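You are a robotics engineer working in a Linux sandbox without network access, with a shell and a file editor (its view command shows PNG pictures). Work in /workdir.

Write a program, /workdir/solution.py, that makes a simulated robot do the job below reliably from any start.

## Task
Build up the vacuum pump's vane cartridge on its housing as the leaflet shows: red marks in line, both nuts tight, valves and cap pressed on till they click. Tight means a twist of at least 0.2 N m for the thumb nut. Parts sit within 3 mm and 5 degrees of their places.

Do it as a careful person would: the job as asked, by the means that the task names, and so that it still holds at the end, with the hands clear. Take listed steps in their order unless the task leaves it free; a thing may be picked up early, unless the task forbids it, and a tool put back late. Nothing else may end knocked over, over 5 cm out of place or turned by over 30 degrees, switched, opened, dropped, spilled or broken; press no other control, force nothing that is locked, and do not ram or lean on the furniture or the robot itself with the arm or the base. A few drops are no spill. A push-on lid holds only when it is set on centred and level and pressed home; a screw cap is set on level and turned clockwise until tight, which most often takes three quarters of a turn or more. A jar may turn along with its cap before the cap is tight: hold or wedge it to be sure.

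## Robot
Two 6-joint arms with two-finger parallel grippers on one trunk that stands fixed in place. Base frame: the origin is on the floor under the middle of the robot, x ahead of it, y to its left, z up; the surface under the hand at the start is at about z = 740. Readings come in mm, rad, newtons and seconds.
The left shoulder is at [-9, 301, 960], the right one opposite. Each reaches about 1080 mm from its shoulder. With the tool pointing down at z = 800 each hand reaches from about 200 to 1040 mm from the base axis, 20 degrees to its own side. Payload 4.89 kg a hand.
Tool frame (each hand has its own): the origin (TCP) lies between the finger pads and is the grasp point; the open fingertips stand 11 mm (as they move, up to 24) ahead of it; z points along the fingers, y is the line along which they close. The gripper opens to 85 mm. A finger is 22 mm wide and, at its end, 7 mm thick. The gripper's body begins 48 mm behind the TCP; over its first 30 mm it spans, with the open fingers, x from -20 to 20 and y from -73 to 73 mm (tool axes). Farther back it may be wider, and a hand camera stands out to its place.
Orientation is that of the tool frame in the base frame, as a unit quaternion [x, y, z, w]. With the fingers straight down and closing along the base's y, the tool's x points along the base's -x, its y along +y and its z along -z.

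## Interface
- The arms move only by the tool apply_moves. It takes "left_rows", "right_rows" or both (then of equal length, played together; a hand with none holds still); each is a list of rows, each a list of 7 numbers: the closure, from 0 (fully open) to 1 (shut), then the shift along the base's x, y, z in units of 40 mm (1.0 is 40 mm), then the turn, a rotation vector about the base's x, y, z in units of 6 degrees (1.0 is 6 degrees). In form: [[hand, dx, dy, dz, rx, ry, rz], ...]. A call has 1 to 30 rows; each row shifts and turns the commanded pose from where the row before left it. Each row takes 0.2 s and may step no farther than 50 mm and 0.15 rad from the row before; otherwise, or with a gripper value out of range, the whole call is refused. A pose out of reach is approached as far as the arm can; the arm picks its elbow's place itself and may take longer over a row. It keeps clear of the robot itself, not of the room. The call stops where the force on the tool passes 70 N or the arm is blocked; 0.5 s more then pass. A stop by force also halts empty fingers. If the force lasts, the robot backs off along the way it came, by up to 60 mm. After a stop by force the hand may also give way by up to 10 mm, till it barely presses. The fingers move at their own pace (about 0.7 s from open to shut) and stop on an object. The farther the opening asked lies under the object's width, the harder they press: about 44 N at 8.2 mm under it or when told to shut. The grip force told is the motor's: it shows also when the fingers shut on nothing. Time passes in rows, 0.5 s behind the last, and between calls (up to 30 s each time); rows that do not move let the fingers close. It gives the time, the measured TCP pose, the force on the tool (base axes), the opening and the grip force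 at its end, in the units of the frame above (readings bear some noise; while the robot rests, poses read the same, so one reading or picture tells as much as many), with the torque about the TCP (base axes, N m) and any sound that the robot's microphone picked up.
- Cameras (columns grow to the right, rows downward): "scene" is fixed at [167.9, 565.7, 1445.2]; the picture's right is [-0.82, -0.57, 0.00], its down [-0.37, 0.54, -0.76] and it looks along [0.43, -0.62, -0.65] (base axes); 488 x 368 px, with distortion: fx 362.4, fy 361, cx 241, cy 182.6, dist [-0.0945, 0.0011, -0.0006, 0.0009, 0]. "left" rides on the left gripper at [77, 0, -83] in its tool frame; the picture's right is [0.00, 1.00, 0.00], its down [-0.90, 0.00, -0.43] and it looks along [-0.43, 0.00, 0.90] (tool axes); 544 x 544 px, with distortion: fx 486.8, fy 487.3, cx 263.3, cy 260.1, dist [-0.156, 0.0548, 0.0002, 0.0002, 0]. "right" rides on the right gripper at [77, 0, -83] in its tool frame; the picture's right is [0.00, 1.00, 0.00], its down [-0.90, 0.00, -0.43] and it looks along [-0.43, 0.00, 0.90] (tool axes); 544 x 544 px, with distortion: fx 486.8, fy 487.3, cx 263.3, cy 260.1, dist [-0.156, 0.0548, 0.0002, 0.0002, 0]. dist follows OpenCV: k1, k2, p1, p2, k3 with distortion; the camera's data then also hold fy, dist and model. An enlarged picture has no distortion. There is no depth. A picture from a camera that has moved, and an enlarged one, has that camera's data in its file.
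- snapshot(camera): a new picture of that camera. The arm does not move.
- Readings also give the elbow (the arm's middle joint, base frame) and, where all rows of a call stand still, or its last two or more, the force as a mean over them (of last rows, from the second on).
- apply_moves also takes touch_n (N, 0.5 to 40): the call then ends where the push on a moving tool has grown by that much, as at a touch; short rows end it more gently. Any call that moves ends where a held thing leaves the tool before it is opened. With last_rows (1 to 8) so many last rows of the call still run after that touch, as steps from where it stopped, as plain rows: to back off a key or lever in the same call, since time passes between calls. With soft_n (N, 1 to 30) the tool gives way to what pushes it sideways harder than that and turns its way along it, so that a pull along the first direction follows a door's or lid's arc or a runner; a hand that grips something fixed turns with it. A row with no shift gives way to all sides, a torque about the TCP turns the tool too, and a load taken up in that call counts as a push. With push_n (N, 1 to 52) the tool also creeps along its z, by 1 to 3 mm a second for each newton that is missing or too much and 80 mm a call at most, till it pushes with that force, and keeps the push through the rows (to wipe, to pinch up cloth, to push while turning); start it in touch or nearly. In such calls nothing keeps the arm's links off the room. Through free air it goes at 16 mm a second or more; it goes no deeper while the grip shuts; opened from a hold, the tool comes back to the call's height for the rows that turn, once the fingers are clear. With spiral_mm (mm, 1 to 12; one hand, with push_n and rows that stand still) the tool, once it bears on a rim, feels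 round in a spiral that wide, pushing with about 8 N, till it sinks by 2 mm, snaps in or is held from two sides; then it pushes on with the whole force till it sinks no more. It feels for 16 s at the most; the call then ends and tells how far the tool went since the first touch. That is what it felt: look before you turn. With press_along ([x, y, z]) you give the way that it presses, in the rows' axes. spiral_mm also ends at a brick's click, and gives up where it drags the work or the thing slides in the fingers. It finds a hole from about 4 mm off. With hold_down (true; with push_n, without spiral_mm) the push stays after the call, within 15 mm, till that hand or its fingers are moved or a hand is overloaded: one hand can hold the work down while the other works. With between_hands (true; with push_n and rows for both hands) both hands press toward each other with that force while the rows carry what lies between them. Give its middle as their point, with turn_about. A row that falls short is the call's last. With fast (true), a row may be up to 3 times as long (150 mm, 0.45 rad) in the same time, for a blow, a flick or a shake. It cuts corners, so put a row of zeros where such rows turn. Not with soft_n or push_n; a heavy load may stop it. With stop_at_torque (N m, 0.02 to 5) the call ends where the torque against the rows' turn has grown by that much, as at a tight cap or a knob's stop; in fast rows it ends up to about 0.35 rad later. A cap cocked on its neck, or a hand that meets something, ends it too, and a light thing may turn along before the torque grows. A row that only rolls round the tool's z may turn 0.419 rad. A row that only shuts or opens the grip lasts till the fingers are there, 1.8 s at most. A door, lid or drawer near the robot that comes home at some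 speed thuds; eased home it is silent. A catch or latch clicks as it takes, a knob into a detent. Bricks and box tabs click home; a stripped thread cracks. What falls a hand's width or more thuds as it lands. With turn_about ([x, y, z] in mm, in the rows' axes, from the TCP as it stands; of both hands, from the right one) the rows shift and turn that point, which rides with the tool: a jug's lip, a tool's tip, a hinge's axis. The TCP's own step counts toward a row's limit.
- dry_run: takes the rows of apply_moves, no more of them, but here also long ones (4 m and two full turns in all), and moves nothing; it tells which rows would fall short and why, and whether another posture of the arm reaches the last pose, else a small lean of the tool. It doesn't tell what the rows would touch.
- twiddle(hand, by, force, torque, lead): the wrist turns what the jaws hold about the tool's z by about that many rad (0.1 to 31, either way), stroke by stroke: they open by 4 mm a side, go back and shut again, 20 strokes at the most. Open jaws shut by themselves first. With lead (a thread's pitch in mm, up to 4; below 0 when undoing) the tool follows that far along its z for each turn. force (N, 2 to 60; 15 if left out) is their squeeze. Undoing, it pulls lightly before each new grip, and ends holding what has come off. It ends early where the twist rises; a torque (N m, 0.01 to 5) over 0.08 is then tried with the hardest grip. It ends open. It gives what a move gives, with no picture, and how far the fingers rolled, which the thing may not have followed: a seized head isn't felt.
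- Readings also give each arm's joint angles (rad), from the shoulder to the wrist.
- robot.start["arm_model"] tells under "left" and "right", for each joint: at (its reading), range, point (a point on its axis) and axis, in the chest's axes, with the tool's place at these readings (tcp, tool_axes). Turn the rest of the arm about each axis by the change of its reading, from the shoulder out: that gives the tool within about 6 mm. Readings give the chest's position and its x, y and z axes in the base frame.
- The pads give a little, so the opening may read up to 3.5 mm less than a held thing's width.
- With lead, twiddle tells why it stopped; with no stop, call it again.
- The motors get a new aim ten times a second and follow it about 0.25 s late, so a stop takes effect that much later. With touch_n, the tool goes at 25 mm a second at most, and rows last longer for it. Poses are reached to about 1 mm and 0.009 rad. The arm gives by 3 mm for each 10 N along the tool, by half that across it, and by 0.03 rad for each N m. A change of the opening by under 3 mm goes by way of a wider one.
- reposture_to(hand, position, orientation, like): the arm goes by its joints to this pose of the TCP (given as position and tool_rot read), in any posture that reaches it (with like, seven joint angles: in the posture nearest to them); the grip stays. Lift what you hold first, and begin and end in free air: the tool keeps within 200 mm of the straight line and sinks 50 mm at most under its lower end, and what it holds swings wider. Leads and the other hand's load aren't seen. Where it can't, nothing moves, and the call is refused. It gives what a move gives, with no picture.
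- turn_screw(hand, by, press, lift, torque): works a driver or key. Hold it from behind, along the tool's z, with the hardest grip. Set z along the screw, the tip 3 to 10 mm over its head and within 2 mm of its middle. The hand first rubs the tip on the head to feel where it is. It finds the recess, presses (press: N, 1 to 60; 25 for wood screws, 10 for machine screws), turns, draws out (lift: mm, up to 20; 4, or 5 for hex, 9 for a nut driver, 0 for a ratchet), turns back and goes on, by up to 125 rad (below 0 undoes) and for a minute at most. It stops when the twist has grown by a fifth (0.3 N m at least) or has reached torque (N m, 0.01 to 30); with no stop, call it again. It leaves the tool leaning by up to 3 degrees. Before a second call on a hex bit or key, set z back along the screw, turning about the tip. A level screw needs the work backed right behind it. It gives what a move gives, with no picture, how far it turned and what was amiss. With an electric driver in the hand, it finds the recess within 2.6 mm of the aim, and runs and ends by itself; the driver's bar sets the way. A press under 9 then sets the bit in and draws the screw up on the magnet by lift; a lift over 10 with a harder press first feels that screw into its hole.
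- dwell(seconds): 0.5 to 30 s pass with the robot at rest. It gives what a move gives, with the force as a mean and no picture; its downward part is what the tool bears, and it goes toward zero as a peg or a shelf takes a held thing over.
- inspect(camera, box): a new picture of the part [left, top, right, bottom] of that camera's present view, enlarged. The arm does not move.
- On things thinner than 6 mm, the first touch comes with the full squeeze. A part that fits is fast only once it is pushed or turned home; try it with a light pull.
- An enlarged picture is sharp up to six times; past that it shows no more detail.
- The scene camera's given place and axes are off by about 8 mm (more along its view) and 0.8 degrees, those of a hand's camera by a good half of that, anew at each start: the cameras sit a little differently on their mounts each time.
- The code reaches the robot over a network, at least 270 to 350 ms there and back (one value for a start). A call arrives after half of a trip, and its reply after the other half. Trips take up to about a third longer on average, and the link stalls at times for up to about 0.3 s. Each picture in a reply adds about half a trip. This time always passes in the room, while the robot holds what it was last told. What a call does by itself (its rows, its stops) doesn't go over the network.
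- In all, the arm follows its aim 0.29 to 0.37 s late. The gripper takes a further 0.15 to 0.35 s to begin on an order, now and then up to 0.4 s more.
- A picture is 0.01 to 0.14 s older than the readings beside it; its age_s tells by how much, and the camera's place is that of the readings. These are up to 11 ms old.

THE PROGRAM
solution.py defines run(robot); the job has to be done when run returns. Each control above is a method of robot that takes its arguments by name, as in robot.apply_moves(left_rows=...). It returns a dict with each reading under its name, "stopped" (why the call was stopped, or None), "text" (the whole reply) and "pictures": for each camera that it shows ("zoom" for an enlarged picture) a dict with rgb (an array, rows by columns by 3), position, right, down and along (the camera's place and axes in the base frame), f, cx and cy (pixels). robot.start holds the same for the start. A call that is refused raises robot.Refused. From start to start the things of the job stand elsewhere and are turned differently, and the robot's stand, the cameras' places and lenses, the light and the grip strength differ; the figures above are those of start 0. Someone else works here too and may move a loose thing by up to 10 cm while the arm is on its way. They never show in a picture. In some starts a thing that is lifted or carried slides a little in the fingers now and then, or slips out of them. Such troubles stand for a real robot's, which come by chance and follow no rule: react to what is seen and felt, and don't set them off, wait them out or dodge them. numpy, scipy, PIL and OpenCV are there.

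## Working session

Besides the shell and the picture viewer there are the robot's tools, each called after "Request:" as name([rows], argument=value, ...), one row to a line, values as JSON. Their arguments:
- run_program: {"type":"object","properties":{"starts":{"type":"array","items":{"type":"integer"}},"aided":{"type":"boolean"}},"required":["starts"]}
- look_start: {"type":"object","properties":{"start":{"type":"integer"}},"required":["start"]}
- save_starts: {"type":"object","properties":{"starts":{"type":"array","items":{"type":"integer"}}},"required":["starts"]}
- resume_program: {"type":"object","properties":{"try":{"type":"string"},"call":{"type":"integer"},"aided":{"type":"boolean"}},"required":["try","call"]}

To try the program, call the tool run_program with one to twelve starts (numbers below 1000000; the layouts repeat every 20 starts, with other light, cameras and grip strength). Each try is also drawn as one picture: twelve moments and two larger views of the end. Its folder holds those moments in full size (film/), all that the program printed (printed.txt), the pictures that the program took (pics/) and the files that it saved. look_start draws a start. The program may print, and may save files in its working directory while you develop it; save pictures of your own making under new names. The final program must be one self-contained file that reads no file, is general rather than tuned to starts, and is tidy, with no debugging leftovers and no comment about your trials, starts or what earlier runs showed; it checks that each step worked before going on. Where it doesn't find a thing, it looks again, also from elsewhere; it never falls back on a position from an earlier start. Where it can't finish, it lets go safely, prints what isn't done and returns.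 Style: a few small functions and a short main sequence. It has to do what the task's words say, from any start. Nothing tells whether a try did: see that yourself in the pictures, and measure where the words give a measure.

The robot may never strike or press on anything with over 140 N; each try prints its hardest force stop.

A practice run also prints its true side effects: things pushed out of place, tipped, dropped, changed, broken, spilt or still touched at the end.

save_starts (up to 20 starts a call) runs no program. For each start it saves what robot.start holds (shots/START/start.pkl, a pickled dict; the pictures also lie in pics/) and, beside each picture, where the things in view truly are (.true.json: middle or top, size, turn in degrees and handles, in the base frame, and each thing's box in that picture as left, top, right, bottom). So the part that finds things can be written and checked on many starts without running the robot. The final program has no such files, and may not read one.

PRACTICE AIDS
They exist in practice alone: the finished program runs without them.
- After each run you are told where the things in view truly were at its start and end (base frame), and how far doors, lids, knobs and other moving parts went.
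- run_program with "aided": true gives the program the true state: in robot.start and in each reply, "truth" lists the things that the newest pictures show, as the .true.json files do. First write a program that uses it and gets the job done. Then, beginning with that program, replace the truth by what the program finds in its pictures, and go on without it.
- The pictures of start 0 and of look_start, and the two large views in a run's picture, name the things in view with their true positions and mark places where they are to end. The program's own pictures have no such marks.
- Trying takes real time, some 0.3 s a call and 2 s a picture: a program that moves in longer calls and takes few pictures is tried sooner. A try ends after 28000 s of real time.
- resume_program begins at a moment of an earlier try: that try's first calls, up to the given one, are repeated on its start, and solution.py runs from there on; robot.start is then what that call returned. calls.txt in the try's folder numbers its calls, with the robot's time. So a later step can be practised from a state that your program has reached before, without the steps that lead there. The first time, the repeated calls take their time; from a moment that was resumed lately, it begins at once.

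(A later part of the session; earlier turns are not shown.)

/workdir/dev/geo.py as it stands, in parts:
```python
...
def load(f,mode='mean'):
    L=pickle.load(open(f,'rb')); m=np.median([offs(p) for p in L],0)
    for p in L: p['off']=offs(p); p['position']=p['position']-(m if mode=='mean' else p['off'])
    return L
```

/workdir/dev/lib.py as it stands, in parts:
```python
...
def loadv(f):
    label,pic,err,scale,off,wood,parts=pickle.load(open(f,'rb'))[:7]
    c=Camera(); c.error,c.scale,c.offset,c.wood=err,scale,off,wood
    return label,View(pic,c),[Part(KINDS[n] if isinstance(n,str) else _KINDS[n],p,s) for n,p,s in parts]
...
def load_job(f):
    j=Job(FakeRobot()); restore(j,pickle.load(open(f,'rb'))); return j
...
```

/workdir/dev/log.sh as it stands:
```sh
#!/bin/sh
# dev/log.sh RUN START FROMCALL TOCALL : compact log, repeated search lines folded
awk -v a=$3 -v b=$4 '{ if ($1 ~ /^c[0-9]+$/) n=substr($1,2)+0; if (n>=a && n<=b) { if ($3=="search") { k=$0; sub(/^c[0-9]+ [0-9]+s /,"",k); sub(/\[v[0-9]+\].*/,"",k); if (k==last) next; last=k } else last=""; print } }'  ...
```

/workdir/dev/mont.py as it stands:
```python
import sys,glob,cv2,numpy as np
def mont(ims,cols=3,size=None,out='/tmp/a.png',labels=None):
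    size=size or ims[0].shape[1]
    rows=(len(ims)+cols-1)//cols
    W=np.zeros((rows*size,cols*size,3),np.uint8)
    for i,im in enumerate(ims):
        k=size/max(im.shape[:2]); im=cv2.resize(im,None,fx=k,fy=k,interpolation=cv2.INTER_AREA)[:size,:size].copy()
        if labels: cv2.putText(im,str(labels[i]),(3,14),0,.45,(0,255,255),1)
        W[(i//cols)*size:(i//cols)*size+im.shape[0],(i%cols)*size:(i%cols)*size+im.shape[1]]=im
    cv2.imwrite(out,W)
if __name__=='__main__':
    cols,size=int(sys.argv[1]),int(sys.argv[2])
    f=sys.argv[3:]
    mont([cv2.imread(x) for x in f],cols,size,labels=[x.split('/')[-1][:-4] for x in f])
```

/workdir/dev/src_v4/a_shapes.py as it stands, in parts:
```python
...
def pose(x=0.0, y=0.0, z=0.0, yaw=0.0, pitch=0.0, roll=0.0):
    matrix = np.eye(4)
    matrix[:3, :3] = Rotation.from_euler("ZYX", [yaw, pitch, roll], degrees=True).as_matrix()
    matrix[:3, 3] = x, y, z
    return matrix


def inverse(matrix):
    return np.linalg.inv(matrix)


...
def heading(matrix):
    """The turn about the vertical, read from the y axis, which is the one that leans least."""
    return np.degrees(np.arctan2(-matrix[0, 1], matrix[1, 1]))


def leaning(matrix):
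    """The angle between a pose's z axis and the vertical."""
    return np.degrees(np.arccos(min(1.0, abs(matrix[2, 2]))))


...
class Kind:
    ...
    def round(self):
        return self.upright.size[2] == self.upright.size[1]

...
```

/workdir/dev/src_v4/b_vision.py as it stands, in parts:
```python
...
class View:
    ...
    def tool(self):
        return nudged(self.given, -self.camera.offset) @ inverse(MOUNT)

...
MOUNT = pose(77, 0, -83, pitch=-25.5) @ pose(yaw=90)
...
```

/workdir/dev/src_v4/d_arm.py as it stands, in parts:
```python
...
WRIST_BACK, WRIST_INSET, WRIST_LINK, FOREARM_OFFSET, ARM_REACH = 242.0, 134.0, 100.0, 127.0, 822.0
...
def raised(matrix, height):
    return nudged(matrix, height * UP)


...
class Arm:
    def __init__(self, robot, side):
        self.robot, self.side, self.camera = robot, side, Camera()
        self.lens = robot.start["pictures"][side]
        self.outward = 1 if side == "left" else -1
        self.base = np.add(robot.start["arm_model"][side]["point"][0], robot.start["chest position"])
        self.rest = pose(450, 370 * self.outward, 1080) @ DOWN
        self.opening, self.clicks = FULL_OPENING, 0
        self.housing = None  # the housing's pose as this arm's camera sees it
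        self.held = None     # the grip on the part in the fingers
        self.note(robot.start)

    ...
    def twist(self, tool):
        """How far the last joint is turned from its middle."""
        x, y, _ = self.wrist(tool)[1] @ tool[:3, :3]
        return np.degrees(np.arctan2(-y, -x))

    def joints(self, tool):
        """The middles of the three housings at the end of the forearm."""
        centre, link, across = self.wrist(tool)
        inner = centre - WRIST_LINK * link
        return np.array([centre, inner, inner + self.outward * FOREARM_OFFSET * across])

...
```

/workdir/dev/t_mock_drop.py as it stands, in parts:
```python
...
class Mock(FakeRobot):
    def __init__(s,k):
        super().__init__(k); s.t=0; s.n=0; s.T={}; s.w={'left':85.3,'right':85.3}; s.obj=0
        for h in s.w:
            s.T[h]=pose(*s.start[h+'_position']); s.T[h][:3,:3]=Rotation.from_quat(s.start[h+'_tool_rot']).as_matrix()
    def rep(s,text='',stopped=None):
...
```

```bash
cd /workdir && ls runs/016_start113 | grep -v -E "^(v|state|e)[0-9_]" ; ls runs/016_start113/film | tail -4; python3 dev/mont.py 3 480 runs/016_start113/v020.jpg runs/016_start113/v023.jpg runs/016_start113/v025.jpg runs/016_start113/v031.jpg runs/016_start112/v02[0-1].jpg; grep -n "middle plate" runs/016_start113/printed.txt | tail -1 | cut -c1-100; python3 - <<'E'
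import pickle
r=pickle.load(open('/workdir/runs/016_start113/v031.pkl','rb'))
print([t for t in r[7] if 'plate' in t['name'] or 'stator' in t['name']])
E
```

```text
calls.txt
film
film.png
pics
printed.txt
solution.py
08_898s.png
09_1119s.png
10_1350s.png
11_1509s.png
96:c211 500s check middle plate True [-0.51 -0.58  0.53] -0.14 0.74 [v25] T:[([716.0, -60.0, 809.0],
[{'name': 'tall stator', 'centre': [716.0, -60.0, 792.0], 'size': [96.0, 58.0, 24.0], 'yaw': -90.0, 'tilt': 0, 'foot_top_z': [780.0, 804.0]}, {'name': 'short stator', 'centre': [716.0, -60.0, 822.0], 'size': [96.0, 58.0, 16.0], 'yaw': -90.0, 'tilt': 0, 'foot_top_z': [814.0, 830.0]}, {'name': 'middle plate', 'centre': [716.0, -60.0, 809.0], 'size': [96.0, 58.0, 10.0], 'yaw': 90.0, 'tilt': 180, 'foot_top_z': [804.0, 814.0]}]
```

View /tmp/a.png

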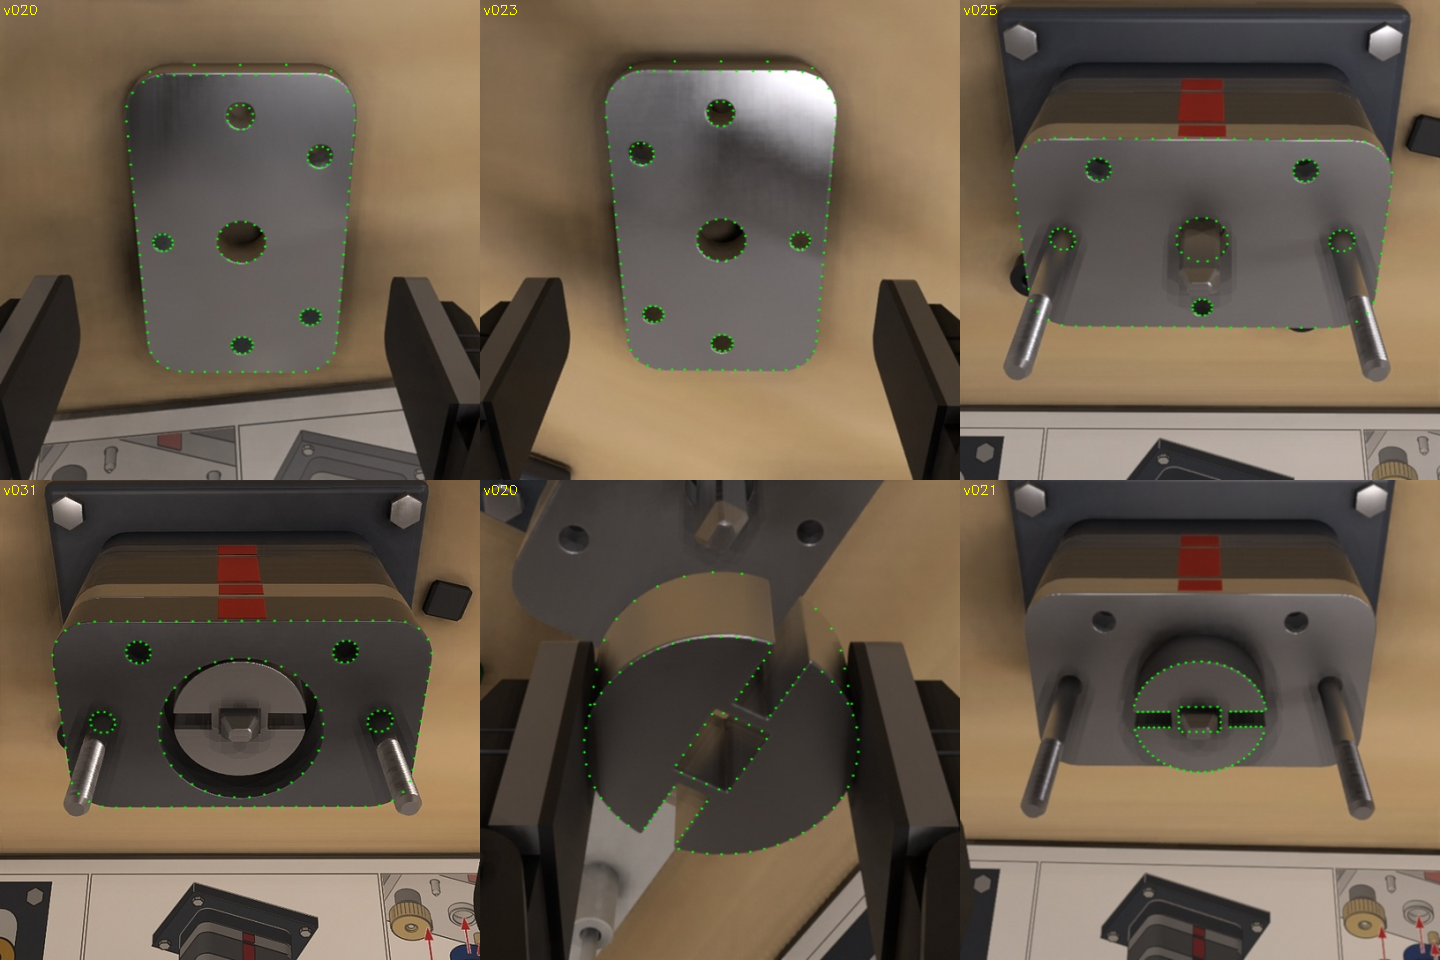

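```bash
cd /workdir && grep -c "left the fingers" runs/013_*/printed.txt runs/016_*/printed.txt | tr '\n' ' ' | sed 's/runs.//g; s/.printed.txt//g'; echo; grep -h -B1 "left the fingers" runs/013_*/printed.txt runs/016_*/printed.txt | grep -v "^--" | cut -c1-110; echo; dev/log.sh 016 104 385 430 200; echo; grep -n -E "^the|^there" runs/016_start10[1-49]/printed.txt runs/016_start112/printed.txt
```

```text
013_start21:0 013_start22:0 013_start23:1 013_start24:0 013_start25:0 013_start26:0 013_start27:0 013_start29:0 013_start30:0 013_start32:3 013_start33:0 013_start35:0 016_start100:0 016_start101:0 016_start102:0 016_start103:0 016_start104:0 016_start107:0 016_start109:0 016_start110:2 016_start112:0 016_start113:2 016_start115:0 016_start118:0 
c118 289s   ! apply_moves stopped in row 11 (right hand): the held thing left the tool; the commanded pose is 
the tall vane has left the fingers
c174 476s   ! apply_moves stopped in row 9 (right hand): the held thing left the tool; the commanded pose is n
the short rotor has left the fingers
c206 567s   ! apply_moves stopped in row 10 (left hand): the held thing left the tool; the commanded pose is n
the short stator has left the fingers
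c260 734s   ! apply_moves stopped in row 9 (right hand): the held thing left the tool; the commanded pose is n
the short vane has left the fingers
c191 435s   ! apply_moves stopped in row 10 (left hand): the held thing left the tool; the commanded pose is n
the short rotor has left the fingers
c207 473s   ! apply_moves stopped in row 9 (left hand): the held thing left the tool; the commanded pose is no
the short rotor has left the fingers
c108 253s   ! apply_moves stopped in row 10 (right hand): the held thing left the tool; the commanded pose is 
the tall stator has left the fingers
c171 403s   ! apply_moves stopped in row 15 (right hand): the held thing left the tool; the commanded pose is 
the middle plate has left the fingers

c387 803s gripped 22.80 room 6.00 grip [ 0. 0. 29.91] 0 37.90 slip [0.31 1.05 0.49] 
c389 806s in hand 22.80 [ 0.5 0.04 -0.08] [0.17 0.04 0. ] 0.68 [-3.48 -0.14 3.86] [-0.01 -3.48 0.01] 0.65 [v55]
c394 813s off by [ 0.33 0.58 -0. ] [ 0.27 -0.19 -0.11] 
c395 815s lowered 0.40 
c396 878s twiddled 886.60 None 18.33 
c397 939s twiddled 884.70 None 15.71 
c398 974s ! twiddle the twist at the wrist rose to the torque asked for [] 
c398 974s twiddled 884.50 the twist at the wrist rose to the torque asked for 4.24 
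c401 979s check thumb nut True [ 0.26 -0.07 0.6 ] 0.00 0.85 [v56] T:[([816.0, -23.0, 859.0], 0), ([912.0, -96.0, 747.0], 0)]
c401 979s rotor [ 0.04 -0.24] -1.25 
c401 979s == step 16 thumb nut 
c403 983s plan (12.45, 12.45, 12.45, 15) [912.25 -96.25 739.6 ] -0.00 right plain ((-105.0), (-120.0)) 
c405 986s look thumb nut 15 right [912.25 -96.25 739.6 ] [0.27 0.37 0. ] 0.75 [v57]
c408 992s gripped 23.00 room 6.00 grip [-4.67 -0. 29.91] 0 37.90 slip [ 0.45 0.22 -0.91] 
c410 993s in hand 23.00 [-0. 0.05 -0.03] [ 0.11 -0.26 -0.01] 0.69 [-0.96 -0.02 0.86] [ 0.07 -1.1 0.02] 0.74 [v58]
c411 996s ! apply_moves stopped in row 5 (right hand): the force on the tool passed its limit at 77 N (the readings are from after the [] 
the right arm stopped in row 5 (right hand): the force on the tool passed its limit at 77 N (the readings are from after the stop); the commanded pose is now the measured one
c411 996s recover [834.7 -53.8 873.5] 23.00 
c414 1001s in hand 23.00 [-0.79 0.04 -0.52] [-0.19 -0.34 -0.01] 0.74 [-1.01 -0.04 1.91] [-0.07 3.67 0.01] 0.57 [v59]
c416 1006s lowered -0.70 
c424 1024s postures [(107, 0.83, 0), (9, 0.43, 4), (45, 0.44, 0)] 
c424 1024s colour [1.0, 1.0, 1.0] 1.00 
c424 1024s examined thumb nut [695.71 45.15 747.1 ] 8 15 [696.99 44.28 747.1 ] 0 1.03 [e424] T:[([816.0, -23.0, 859.0], 0), ([697.0, 44.0, 747.0], 0)]
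c424 1024s plan (12.45, 12.45, 12.45, 15) [696.99 44.28 739.6 ] 135.39 right plain direct 
c426 1036s look thumb nut 15 right [696.99 44.28 739.6 ] [0.07 0.21 0. ] 0.74 [v60]
c429 1042s gripped 23.20 room 6.00 grip [ 0. -0. 29.91] 0 37.90 slip [0.22 0.02 0.19] 

runs/016_start103/printed.txt:146:the fingers missed the spacer collar
runs/016_start103/printed.txt:175:the fingers met something beside the thumb nut
runs/016_start104/printed.txt:187:the right arm stopped in row 5 (right hand): the force on the tool passed its limit at 77 N (the readings are from after the stop); the commanded pose is now the measured one
```

```bash
cd /workdir && sed -n '405,413p' runs/016_start104/calls.txt | cut -c1-900; dev/log.sh 016 103 305 400 200 | grep -v -E "off by|in hand|rotor"
```

```text
405 986.2 s inspect
406 987.6 s apply_moves
407 989.3 s apply_moves
408 991.6 s apply_moves
409 993.4 s apply_moves
410 993.8 s inspect
411 996.1 s apply_moves
412 997.4 s apply_moves
413 1000.6 s apply_moves
c305 679s gripped 4.90 room 6.00 grip [ 0. -0. 99.05] 0 18.00 slip [1.32 0.58 0.39] 
c310 693s lowered 0.44 
c314 699s check dowel pin True [ 0.47 -0.02 0.98] 0.00 0.38 [v40] T:[([696.0, -33.0, 810.0], 0), ([695.0, -86.0, 810.0], 0)]
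c314 699s == step 13 spacer collar 
c316 703s plan (8, 8, 8, 10) [ 515.43 -126.83 739.25] -0.00 right plain direct 
c318 706s look spacer collar 10 right [ 515.43 -126.83 739.25] [0.71 0.62 0. ] 0.87 [v41]
c321 711s gripped 5.20 room 6.00 grip [ 0. 0. 26.18] 0 29 slip [0.34 0.86 1.16] 
the fingers missed the spacer collar
c321 711s recover [ 517.5 -126.7 767. ] 5.20 
c325 716s search spacer collar [((8, 8, 8, 10), ([ 455., -117., 739.]), 0.79), ((8, 8, 8, 10), ([566., -29., 739.]), 0.72)] [] [v42] T:[([567.0, -30.0, 745.0], 0), ([455.0, -118.0, 745.0], 0)]
c331 730s postures [(136, 0.94, 0), (-2, 0.31, 0)] 
c331 730s colour [1.0, 0.83, 0.33] 1.00 
c331 730s examined spacer collar [ 454.94 -117.32 744.25] 8 10 [ 455.32 -117.35 744.25] 0 1.14 [e331] T:[([567.0, -30.0, 745.0], 0), ([455.0, -118.0, 745.0], 0)]
c331 730s plan (8, 8, 8, 10) [ 455.32 -117.35 739.25] -106.96 right plain direct 
c333 739s look spacer collar 10 right [ 455.32 -117.35 739.25] [0.37 0.14 0. ] 0.90 [v43]
c337 745s gripped 15.50 room 6.00 grip [ 0. 0. 26.18] 0 29 slip [-0.59 -0.73 -0.83] 
c342 756s lowered 0.09 
c346 761s check spacer collar True [-0.46 0.4 0.32] 0.00 0.63 [v45] T:[([567.0, -30.0, 745.0], 0), ([716.0, -22.0, 847.0], 0)]
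c346 761s == step 14 spacer collar 
c352 775s postures [(139, 0.95, 0), (-5, 0.35, 4)] 
c352 775s colour [1.0, 1.0, 0.38] 1.00 
c352 775s examined spacer collar [566.26 -29.07 744.25] 8 10 [566.68 -29.39 744.25] 0 1.15 [e352] T:[([567.0, -30.0, 745.0], 0), ([716.0, -22.0, 847.0], 0)]
c352 775s plan (8, 8, 8, 10) [566.68 -29.39 739.25] -94.54 right plain direct 
c354 784s look spacer collar 10 right [566.68 -29.39 739.25] [ 0.51 -0.02 0. ] 0.91 [v46]
c358 790s gripped 15.70 room 6.00 grip [ 0. -0. 26.18] 0 29 slip [-0.35 -0.04 0.66] 
c364 802s lowered 0.20 
c368 807s check spacer collar True [0.39 0.07 0.13] 0.00 0.74 [v48] T:[([715.0, -97.0, 847.0], 0), ([716.0, -22.0, 847.0], 0)]
c368 807s == step 15 thumb nut 
c370 810s plan (12.45, 12.45, 12.45, 15) [ 635.4 -192.22 739.25] -0.00 right plain direct 
c372 814s look thumb nut 15 right [ 635.4 -192.22 739.25] [0.43 0.24 0. ] 0.75 [v49]
the fingers met something beside the thumb nut
c374 818s recover [ 634.6 -191.6 771.9] 37.60 
c382 834s postures [(110, 0.81, 0), (12, 0.35, 0), (32, 0.4, 0)] 
c382 834s colour [1.0, 1.0, 1.0] 1.00 
c382 834s examined thumb nut [ 635.4 -192.22 746.75] 8 15 [ 635.57 -192.28 746.75] 0 1.01 [e382] T:[([800.0, -17.0, 747.0], 0), ([636.0, -192.0, 747.0], 0)]
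c382 834s plan (12.45, 12.45, 12.45, 15) [ 635.57 -192.28 739.25] 100.99 right plain direct 
c384 848s look thumb nut 15 right [ 635.57 -192.28 739.25] [ 0.2 -0.26 0. ] 0.76 [v50]
c387 854s gripped 24.00 room 6.00 grip [ 0. 0. 29.91] 0 37.90 slip [-0.54 -0.07 -1.66] 
c393 866s lowered 0.20 
c394 929s twiddled 882.30 None 18.50 
c395 991s twiddled 880.90 None 15.53 
c396 1028s ! twiddle the twist at the wrist rose to the torque asked for [] 
c396 1028s twiddled 880.00 the twist at the wrist rose to the torque asked for 4.31 
c399 1032s check thumb nut True [-0.02 0.11 0.62] 0.00 0.79 [v52] T:[([800.0, -17.0, 747.0], 0), ([716.0, -23.0, 859.0], 0)]
c399 1032s == step 16 thumb nut 
```

```bash
cd /workdir && export OMP_NUM_THREADS=1 OPENBLAS_NUM_THREADS=1 && python3 - <<'E'
exec(open('/workdir/dev/lib.py').read())
for n in (57,58,59):
    l,v,p=loadv(f'runs/016_start104/v{n:03d}.pkl'); print(n,v.tool[:3,3],heading(v.tool),leaning(v.tool))
j=load_job('runs/016_start104/state_0401.pkl'); print(j.bench.housing[:3,3], j.bench.leaflet.pose[:3,3])
a=j.arms[0]; l,v,p=loadv('runs/016_start104/v057.pkl'); print(a.twist(v.tool))
E
head -3 runs/016_start104/calls.txt; python3 dev/mont.py 3 480 runs/016_start104/v05[7-9].jpg
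```

```text
57 [908.28 -98.12 799.85] 30.131918258403722 0.2629254360768248
58 [908.59 -97.81 900.24] 29.616549475122945 0.3549375937038242
59 [691.82  44.11 911.58] 30.023756598560343 0.23031468167532254
[815.97 -59.54 779.6 ] [1209.15  -45.54  778.17]
17.785383930285168
1 2.4 s apply_moves
2 4.8 s apply_moves
3 5.1 s snapshot
```

View /tmp/a.png

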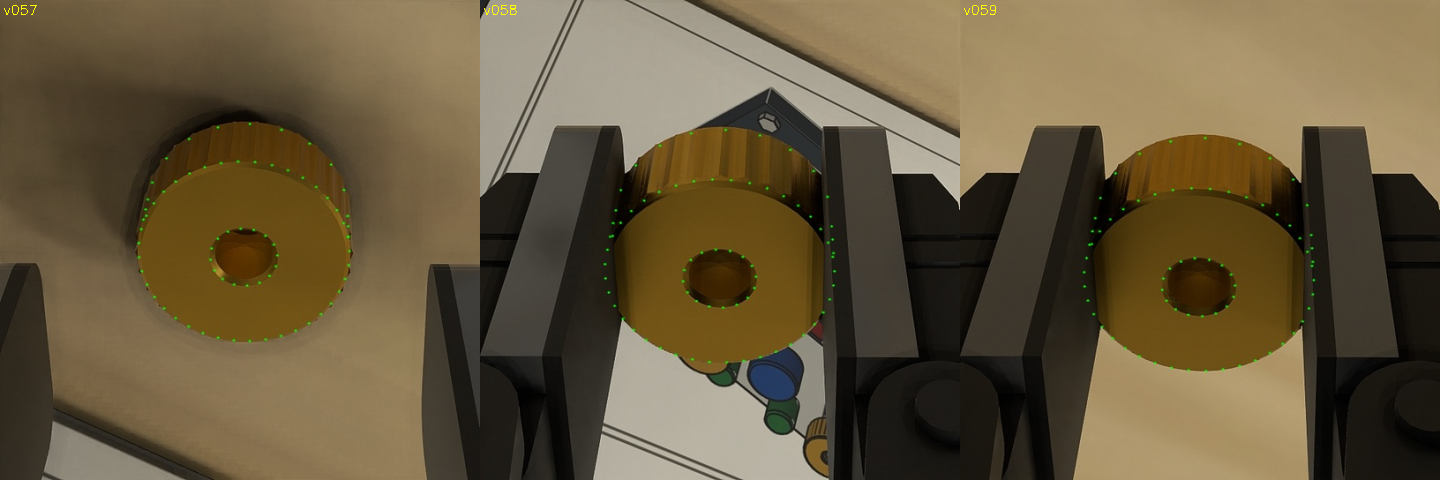

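```bash
cd /workdir && export OMP_NUM_THREADS=1 OPENBLAS_NUM_THREADS=1 && python3 - <<'E'
exec(open('/workdir/dev/lib.py').read())
j=load_job('runs/016_start104/state_0401.pkl'); a=j.arms[0]; print(a.base)
l,v,p=loadv('runs/016_start104/v058.pkl')
span=lambda a,t: np.sqrt(np.sum((a.joints(t)[1]-a.base)**2)-WRIST_INSET**2)
for dz in (-130,0,10,15): print(dz,span(a,raised(v.tool,dz)),a.twist(v.tool))
# largest spans in all logged views
import re
best=[]
for d in glob.glob('runs/016_*'):
    j=load_job(sorted(glob.glob(d+'/state*'))[0])
    for f in glob.glob(d+'/pics/*.json'):
        p=json.load(open(f))
        if 'scene' in f: continue
        T=np.eye(4); T[:3,:3]=np.array([p['right'],p['down'],p['along']]).T; T[:3,3]=p['position']; T=T@inverse(MOUNT)
        best.append((min(span(a,T) for a in j.arms),d[5:],f.split('/')[-1],T[:3,3].round()))
best.sort(key=lambda e:-e[0])
for b in best[:12]: print(b)
s=pickle.load(open('shots/4/start.pkl','rb')); m=s['arm_model']['right']; print({k:(np.round(v,2).tolist()) for k,v in m.items()})
E
```

```text
[  60.2 -420.   960.1]
-130 797.8505794041936 17.28632381222875
0 816.6182669030424 17.28632381222875
10 818.8993535744553 17.28632381222875
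15 820.0832457788215 17.28632381222875
(np.float64(817.7390172836991), '016_start109', '021_right.json', array([ 760.,  -33., 1080.]))
(np.float64(817.545815542502), '016_start104', '460_zoom.json', array([910., -98., 900.]))
(np.float64(817.5000287735668), '016_start104', '021_right.json', array([ 760.,  -34., 1080.]))
(np.float64(817.3688951698884), '016_start107', '020_right.json', array([ 761.,  -29., 1077.]))
(np.float64(817.3296671573374), '016_start107', '588_right.json', array([ 759.,  -20., 1081.]))
(np.float64(817.3120870977107), '016_start107', '589_zoom.json', array([ 759.,  -20., 1081.]))
(np.float64(816.8068590589492), '016_start110', '021_right.json', array([ 759.,  -32., 1079.]))
(np.float64(816.7099580719243), '016_start104', '452_right.json', array([907., -98., 905.]))
(np.float64(816.6986791445311), '016_start103', '021_right.json', array([ 760.,  -37., 1081.]))
(np.float64(816.6745904648097), '016_start115', '020_right.json', array([ 761.,  -39., 1081.]))
(np.float64(816.6630745812789), '016_start112', '020_right.json', array([ 758.,  -28., 1077.]))
(np.float64(816.5883121119545), '016_start113', '020_right.json', array([ 760.,  -36., 1080.]))Traceback (most recent call last):
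  File "<stdin>", line 18, in <module>
    return _wrapfunc(a, 'round', decimals=decimals, out=out)
    return _wrapit(obj, method, *args, **kwds)
    result = getattr(arr, method)(*args, **kwds)
numpy._core._exceptions._UFuncOutputCastingError: Cannot cast ufunc 'multiply' output from dtype('float64') to dtype('bool') with casting rule 'same_kind'
```

```bash
cd /workdir && dev/log.sh 016 115 250 350 200 | grep -v -E "off by|rotor|wiggled"; cat dev/t_exam.py dev/t_exshow.py
```

```text
c251 575s gripped 4.10 room 6.00 grip [-5. 0. 31.11] 0 16.90 slip [-0.17 0.56 -0.95] 
c253 578s in hand 4.10 [-0.48 -0.45 0.21] [-0.18 0.27 0.48] 0.66 [-4.05 -0.52 5.61] [-0. -0.74 0.87] 0.78 SLID [v33]
c255 584s lowered 5.23 
c262 612s check short vane False [0.11 0. 0.16] -0.21 0.36 [v34] T:[([816.0, -45.0, 833.0], 53), ([902.0, -366.0, 748.0], 0)]
c264 615s search short vane [((6.25, 1.95, 0.5, 15.6), ([ 901., -366., 739.]), 0.6)] [] [v35] T:[([816.0, -45.0, 833.0], 53)]
c265 615s search short vane [((6.25, 1.95, 0.5, 15.6), ([ 901., -366., 739.]), 0.6)] [v36] T:[([816.0, -45.0, 833.0], 53)]
c267 622s search short vane [((6.25, 1.95, 0.5, 15.6), ([ 901., -366., 739.]), 0.6)] [[933.0, 143.0, 744.0]] [v37] T:[([816.0, -45.0, 833.0], 53)]
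c275 641s postures [(8, 0.49, 38), (10, 0.47, 66), (8, 0.51, 55)] 
c275 641s colour [0.0, 0.0, 0.0] 0.00 
c275 641s examined short vane [932.49 124.76 744.05] 11.12 3.90 [939.37 130.34 748.55] 66 0.00 [e275] T:[([816.0, -45.0, 833.0], 53)]
c278 654s search short vane [((6.25, 1.95, 0.5, 15.6), ([682., -80., 739.]), 0.66), ((6.25, 1.95, 0.5, 15.6), ([670., -84., 739.]), 0.64), ((6.25, 1.95, 0.5, 15.6), ([ 901., -366., 739.]), 0.6)] [[655
c284 669s postures [(-1, 0.39, 21), (3, 0.35, 0), (-3, 0.35, 19)] 
c284 669s colour [0.08, 0.04, 0.0] 0.00 
c284 669s examined short vane [682.39 -80.29 746.85] 8 3.90 [673.48 -73.44 753. ] 0 0.00 [e284] T:[([816.0, -45.0, 833.0], 53)]
the short vane is no longer there
c284 669s recover [ 682.1 -101.6 905.2] 84.90 
c292 692s postures [(3, 0.41, 9), (4, 0.37, 0), (4, 0.4, 17)] 
c292 692s colour [0.0, 0.08, 0.0] 0.00 
c292 692s examined short vane [670.09 -84.26 746.85] 8 3.90 [664.56 -75.89 753. ] 0 0.00 [e292] T:[([816.0, -45.0, 833.0], 53)]
the short vane is no longer there
c292 692s recover [ 671.3 -106.3 905.6] 84.90 
c296 709s search short vane [((6.25, 1.95, 0.5, 15.6), ([ 901., -366., 739.]), 0.6)] [[723.0, -213.0, 744.0]] [v39] T:[([816.0, -45.0, 833.0], 53)]
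c303 723s postures [(8, 0.39, 0), (12, 0.45, 0), (17, 0.57, 39)] 
c303 723s colour [0.67, 0.83, 0.5] 0.88 
c303 723s examined short vane [ 722.95 -212.94 744.05] 11.12 12.50 [ 723.76 -215.51 743.88] 39 0.74 [e303] T:[([816.0, -45.0, 833.0], 53)]
c309 743s postures [(15, 0.48, 0), (15, 0.49, 0), (16, 0.58, 30)] 
c309 743s colour [0.67, 0.92, 0.67] 0.92 
c309 743s examined short vane [ 723.76 -215.51 743.88] 8 12.50 [ 723.78 -215.99 744.66] 30 0.75 [e309] T:[([816.0, -45.0, 833.0], 53)]
c309 743s plan (7.8, 1.95, 0.5, 12.5) [ 724.01 -219.09 739.24] 177.28 right plain ((-120.0), (-105.0)) 
c313 759s gripped 16.10 room 5.81 grip [ 3.35 0. 29.99] 30 28.60 slip [-0.09 0.18 0.59] 
c315 765s in hand 16.10 [-0.46 -0.11 0.38] [ 0. -0.04 -0.09] 0.48 [ 5.05 -0.16 4.81] [-0.12 3.53 0.51] 0.57 [v40]
c317 770s lowered 0.84 
c325 788s postures [(9, 0.54, 10), (11, 0.45, 0), (16, 0.56, 36)] 
c325 788s colour [1.0, 0.79, 0.5] 1.00 
c325 788s examined short vane [710.59 60.2 745.3 ] 8 12.50 [717.65 59.54 745.59] 36 0.76 [e325] T:[([816.0, -45.0, 833.0], 53)]
c325 788s plan (7.8, 1.95, 0.5, 12.5) [717.42 55.84 740.55] 164.88 right plain ((-120.0), (-105.0)) 
c329 802s gripped 16.20 room 4.71 grip [ 3.35 0. 29.99] 30 28.60 slip [-0.64 -0.23 0.36] 
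c331 808s in hand 16.20 [-0.48 -0.07 0.29] [-0. 0.04 0.02] 0.43 [1.45 0.05 6.07] [-0.09 0.82 0.37] 0.64 SLID [v41]
c333 814s lowered -1.66 
c341 830s postures [(10, 0.43, 0), (14, 0.54, 53), (16, 0.57, 36)] 
c341 830s colour [1.0, 0.83, 0.54] 1.00 
c341 830s examined short vane [710.59 60.2 745.3 ] 8 12.50 [716.58 57.95 744.6 ] 36 0.77 [e341] T:[([816.0, -45.0, 833.0], 53)]
c341 830s plan (7.8, 1.95, 0.5, 12.5) [716.26 54.32 739.52] -15.83 right plain ((-120.0), (-105.0)) 
c346 851s gripped 15.10 room 4.00 grip [ 3.35 -0. 29.99] 30 28.60 slip [0.19 0.65 0.6 ] 
c348 857s in hand 15.10 [-0.24 -0.59 -0.01] [-0.08 -0.01 0. ] 0.42 [-1.56 -0.08 9.27] [-0.09 -1.01 0.56] 0.66 SLID [v42]
c350 863s lowered -2.58 
exec(open('/workdir/dev/lib.py').read())
import re as _re
def load_exam(f):
    e=pickle.load(open(f,'rb')); d=f.rsplit('/',1)[0]
    j=load_job(sorted(glob.glob(d+'/state_*.pkl'))[0])
    vars(j.bench).update({k:_unpack(v) for k,v in e['bench'].items()})
    part=j.bench.parts[e['index']] if e['index'] is not None else _unpack(e['part'])
    views=[]
    for pic,err,sc,off,wood in e['views']:
        c=Camera(); c.error,c.scale,c.offset,c.wood=err,sc,off,wood; views.append(View(pic,c))
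    return j,part,e['radius'],_unpack(e['seen']),e['truth'],views
def near_truth(truth,p):
    ts=[t for t in truth or [] if np.linalg.norm(np.array(t['centre'])-p)<30 and not any(w in t['name'] for w in ('rack','housing','leaflet','pump'))]
    return sorted(ts,key=lambda t:np.linalg.norm(np.array(t['centre'])-p))
if __name__=='__main__':
  for f in sorted(glob.glob('/workdir/runs/'+sys.argv[1]+'/e*.pkl')):
    if len(sys.argv)>2 and not _re.search(sys.argv[2],f): continue
    j,part,radius,seen,truth,views=load_exam(f)
    if len(sys.argv)>4 and sys.argv[4] not in part.kind.name: continue
    if 'redo' in sys.argv: seen=j.bench.make_out(views,part.kind.upright,part.middle,radius,part)
    ts=near_truth(truth,seen.middle); t=ts[0] if ts else None
    body=seen.body; tilt=np.degrees(np.arccos(np.clip(body.pose[2,2],-1,1)))
    print(f.split('/')[-2][-2:],f[-8:-4],f'{part.kind.name[:10]:10}',len(views),f'{seen.score:.2f} h{seen.kind.height:4.1f} lean{leaning(seen.pose):3.0f} axis{tilt:4.0f}',seen.middle.round(),'|',t and (t['name'][:12],t.get('tilt'),(seen.middle-t['centre']).round(1)),flush=True)
import sys
src=open('/workdir/dev/t_exam.py').read().split("if __name__")[0]; exec(src)
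ims=[]
for c in sys.argv[1:]:
    if c=='redo': continue
    r,s,n=c.split(':'); f=f'/workdir/runs/{r}_start{s}/e{int(n):04d}.pkl'
    j,part,radius,seen,truth,views=load_exam(f)
    if 'redo' in sys.argv: seen=j.bench.make_out(views,part.kind.upright,part.middle,radius,part)
    print(c,part.middle,radius,seen.middle,seen.score,[(p.kind.name,p.kind.height,p.middle.round(),round(float(p.score),2),p is part) for p in j.bench.parts if np.linalg.norm(p.middle-seen.middle)<40])
    ims+=[cv2.resize(draw(v,[replace(seen,kind=replace(seen.kind,edges=seen.kind.all_round))]),(400,400),interpolation=cv2.INTER_AREA) for v in views]
while len(ims)%3: ims.append(ims[0]*0)
cols=6 if len(ims)>9 and len(ims)%6==0 else 3
cv2.imwrite('/tmp/a.png',np.vstack([np.hstack(ims[i:i+cols]) for i in range(0,len(ims),cols)]))
```

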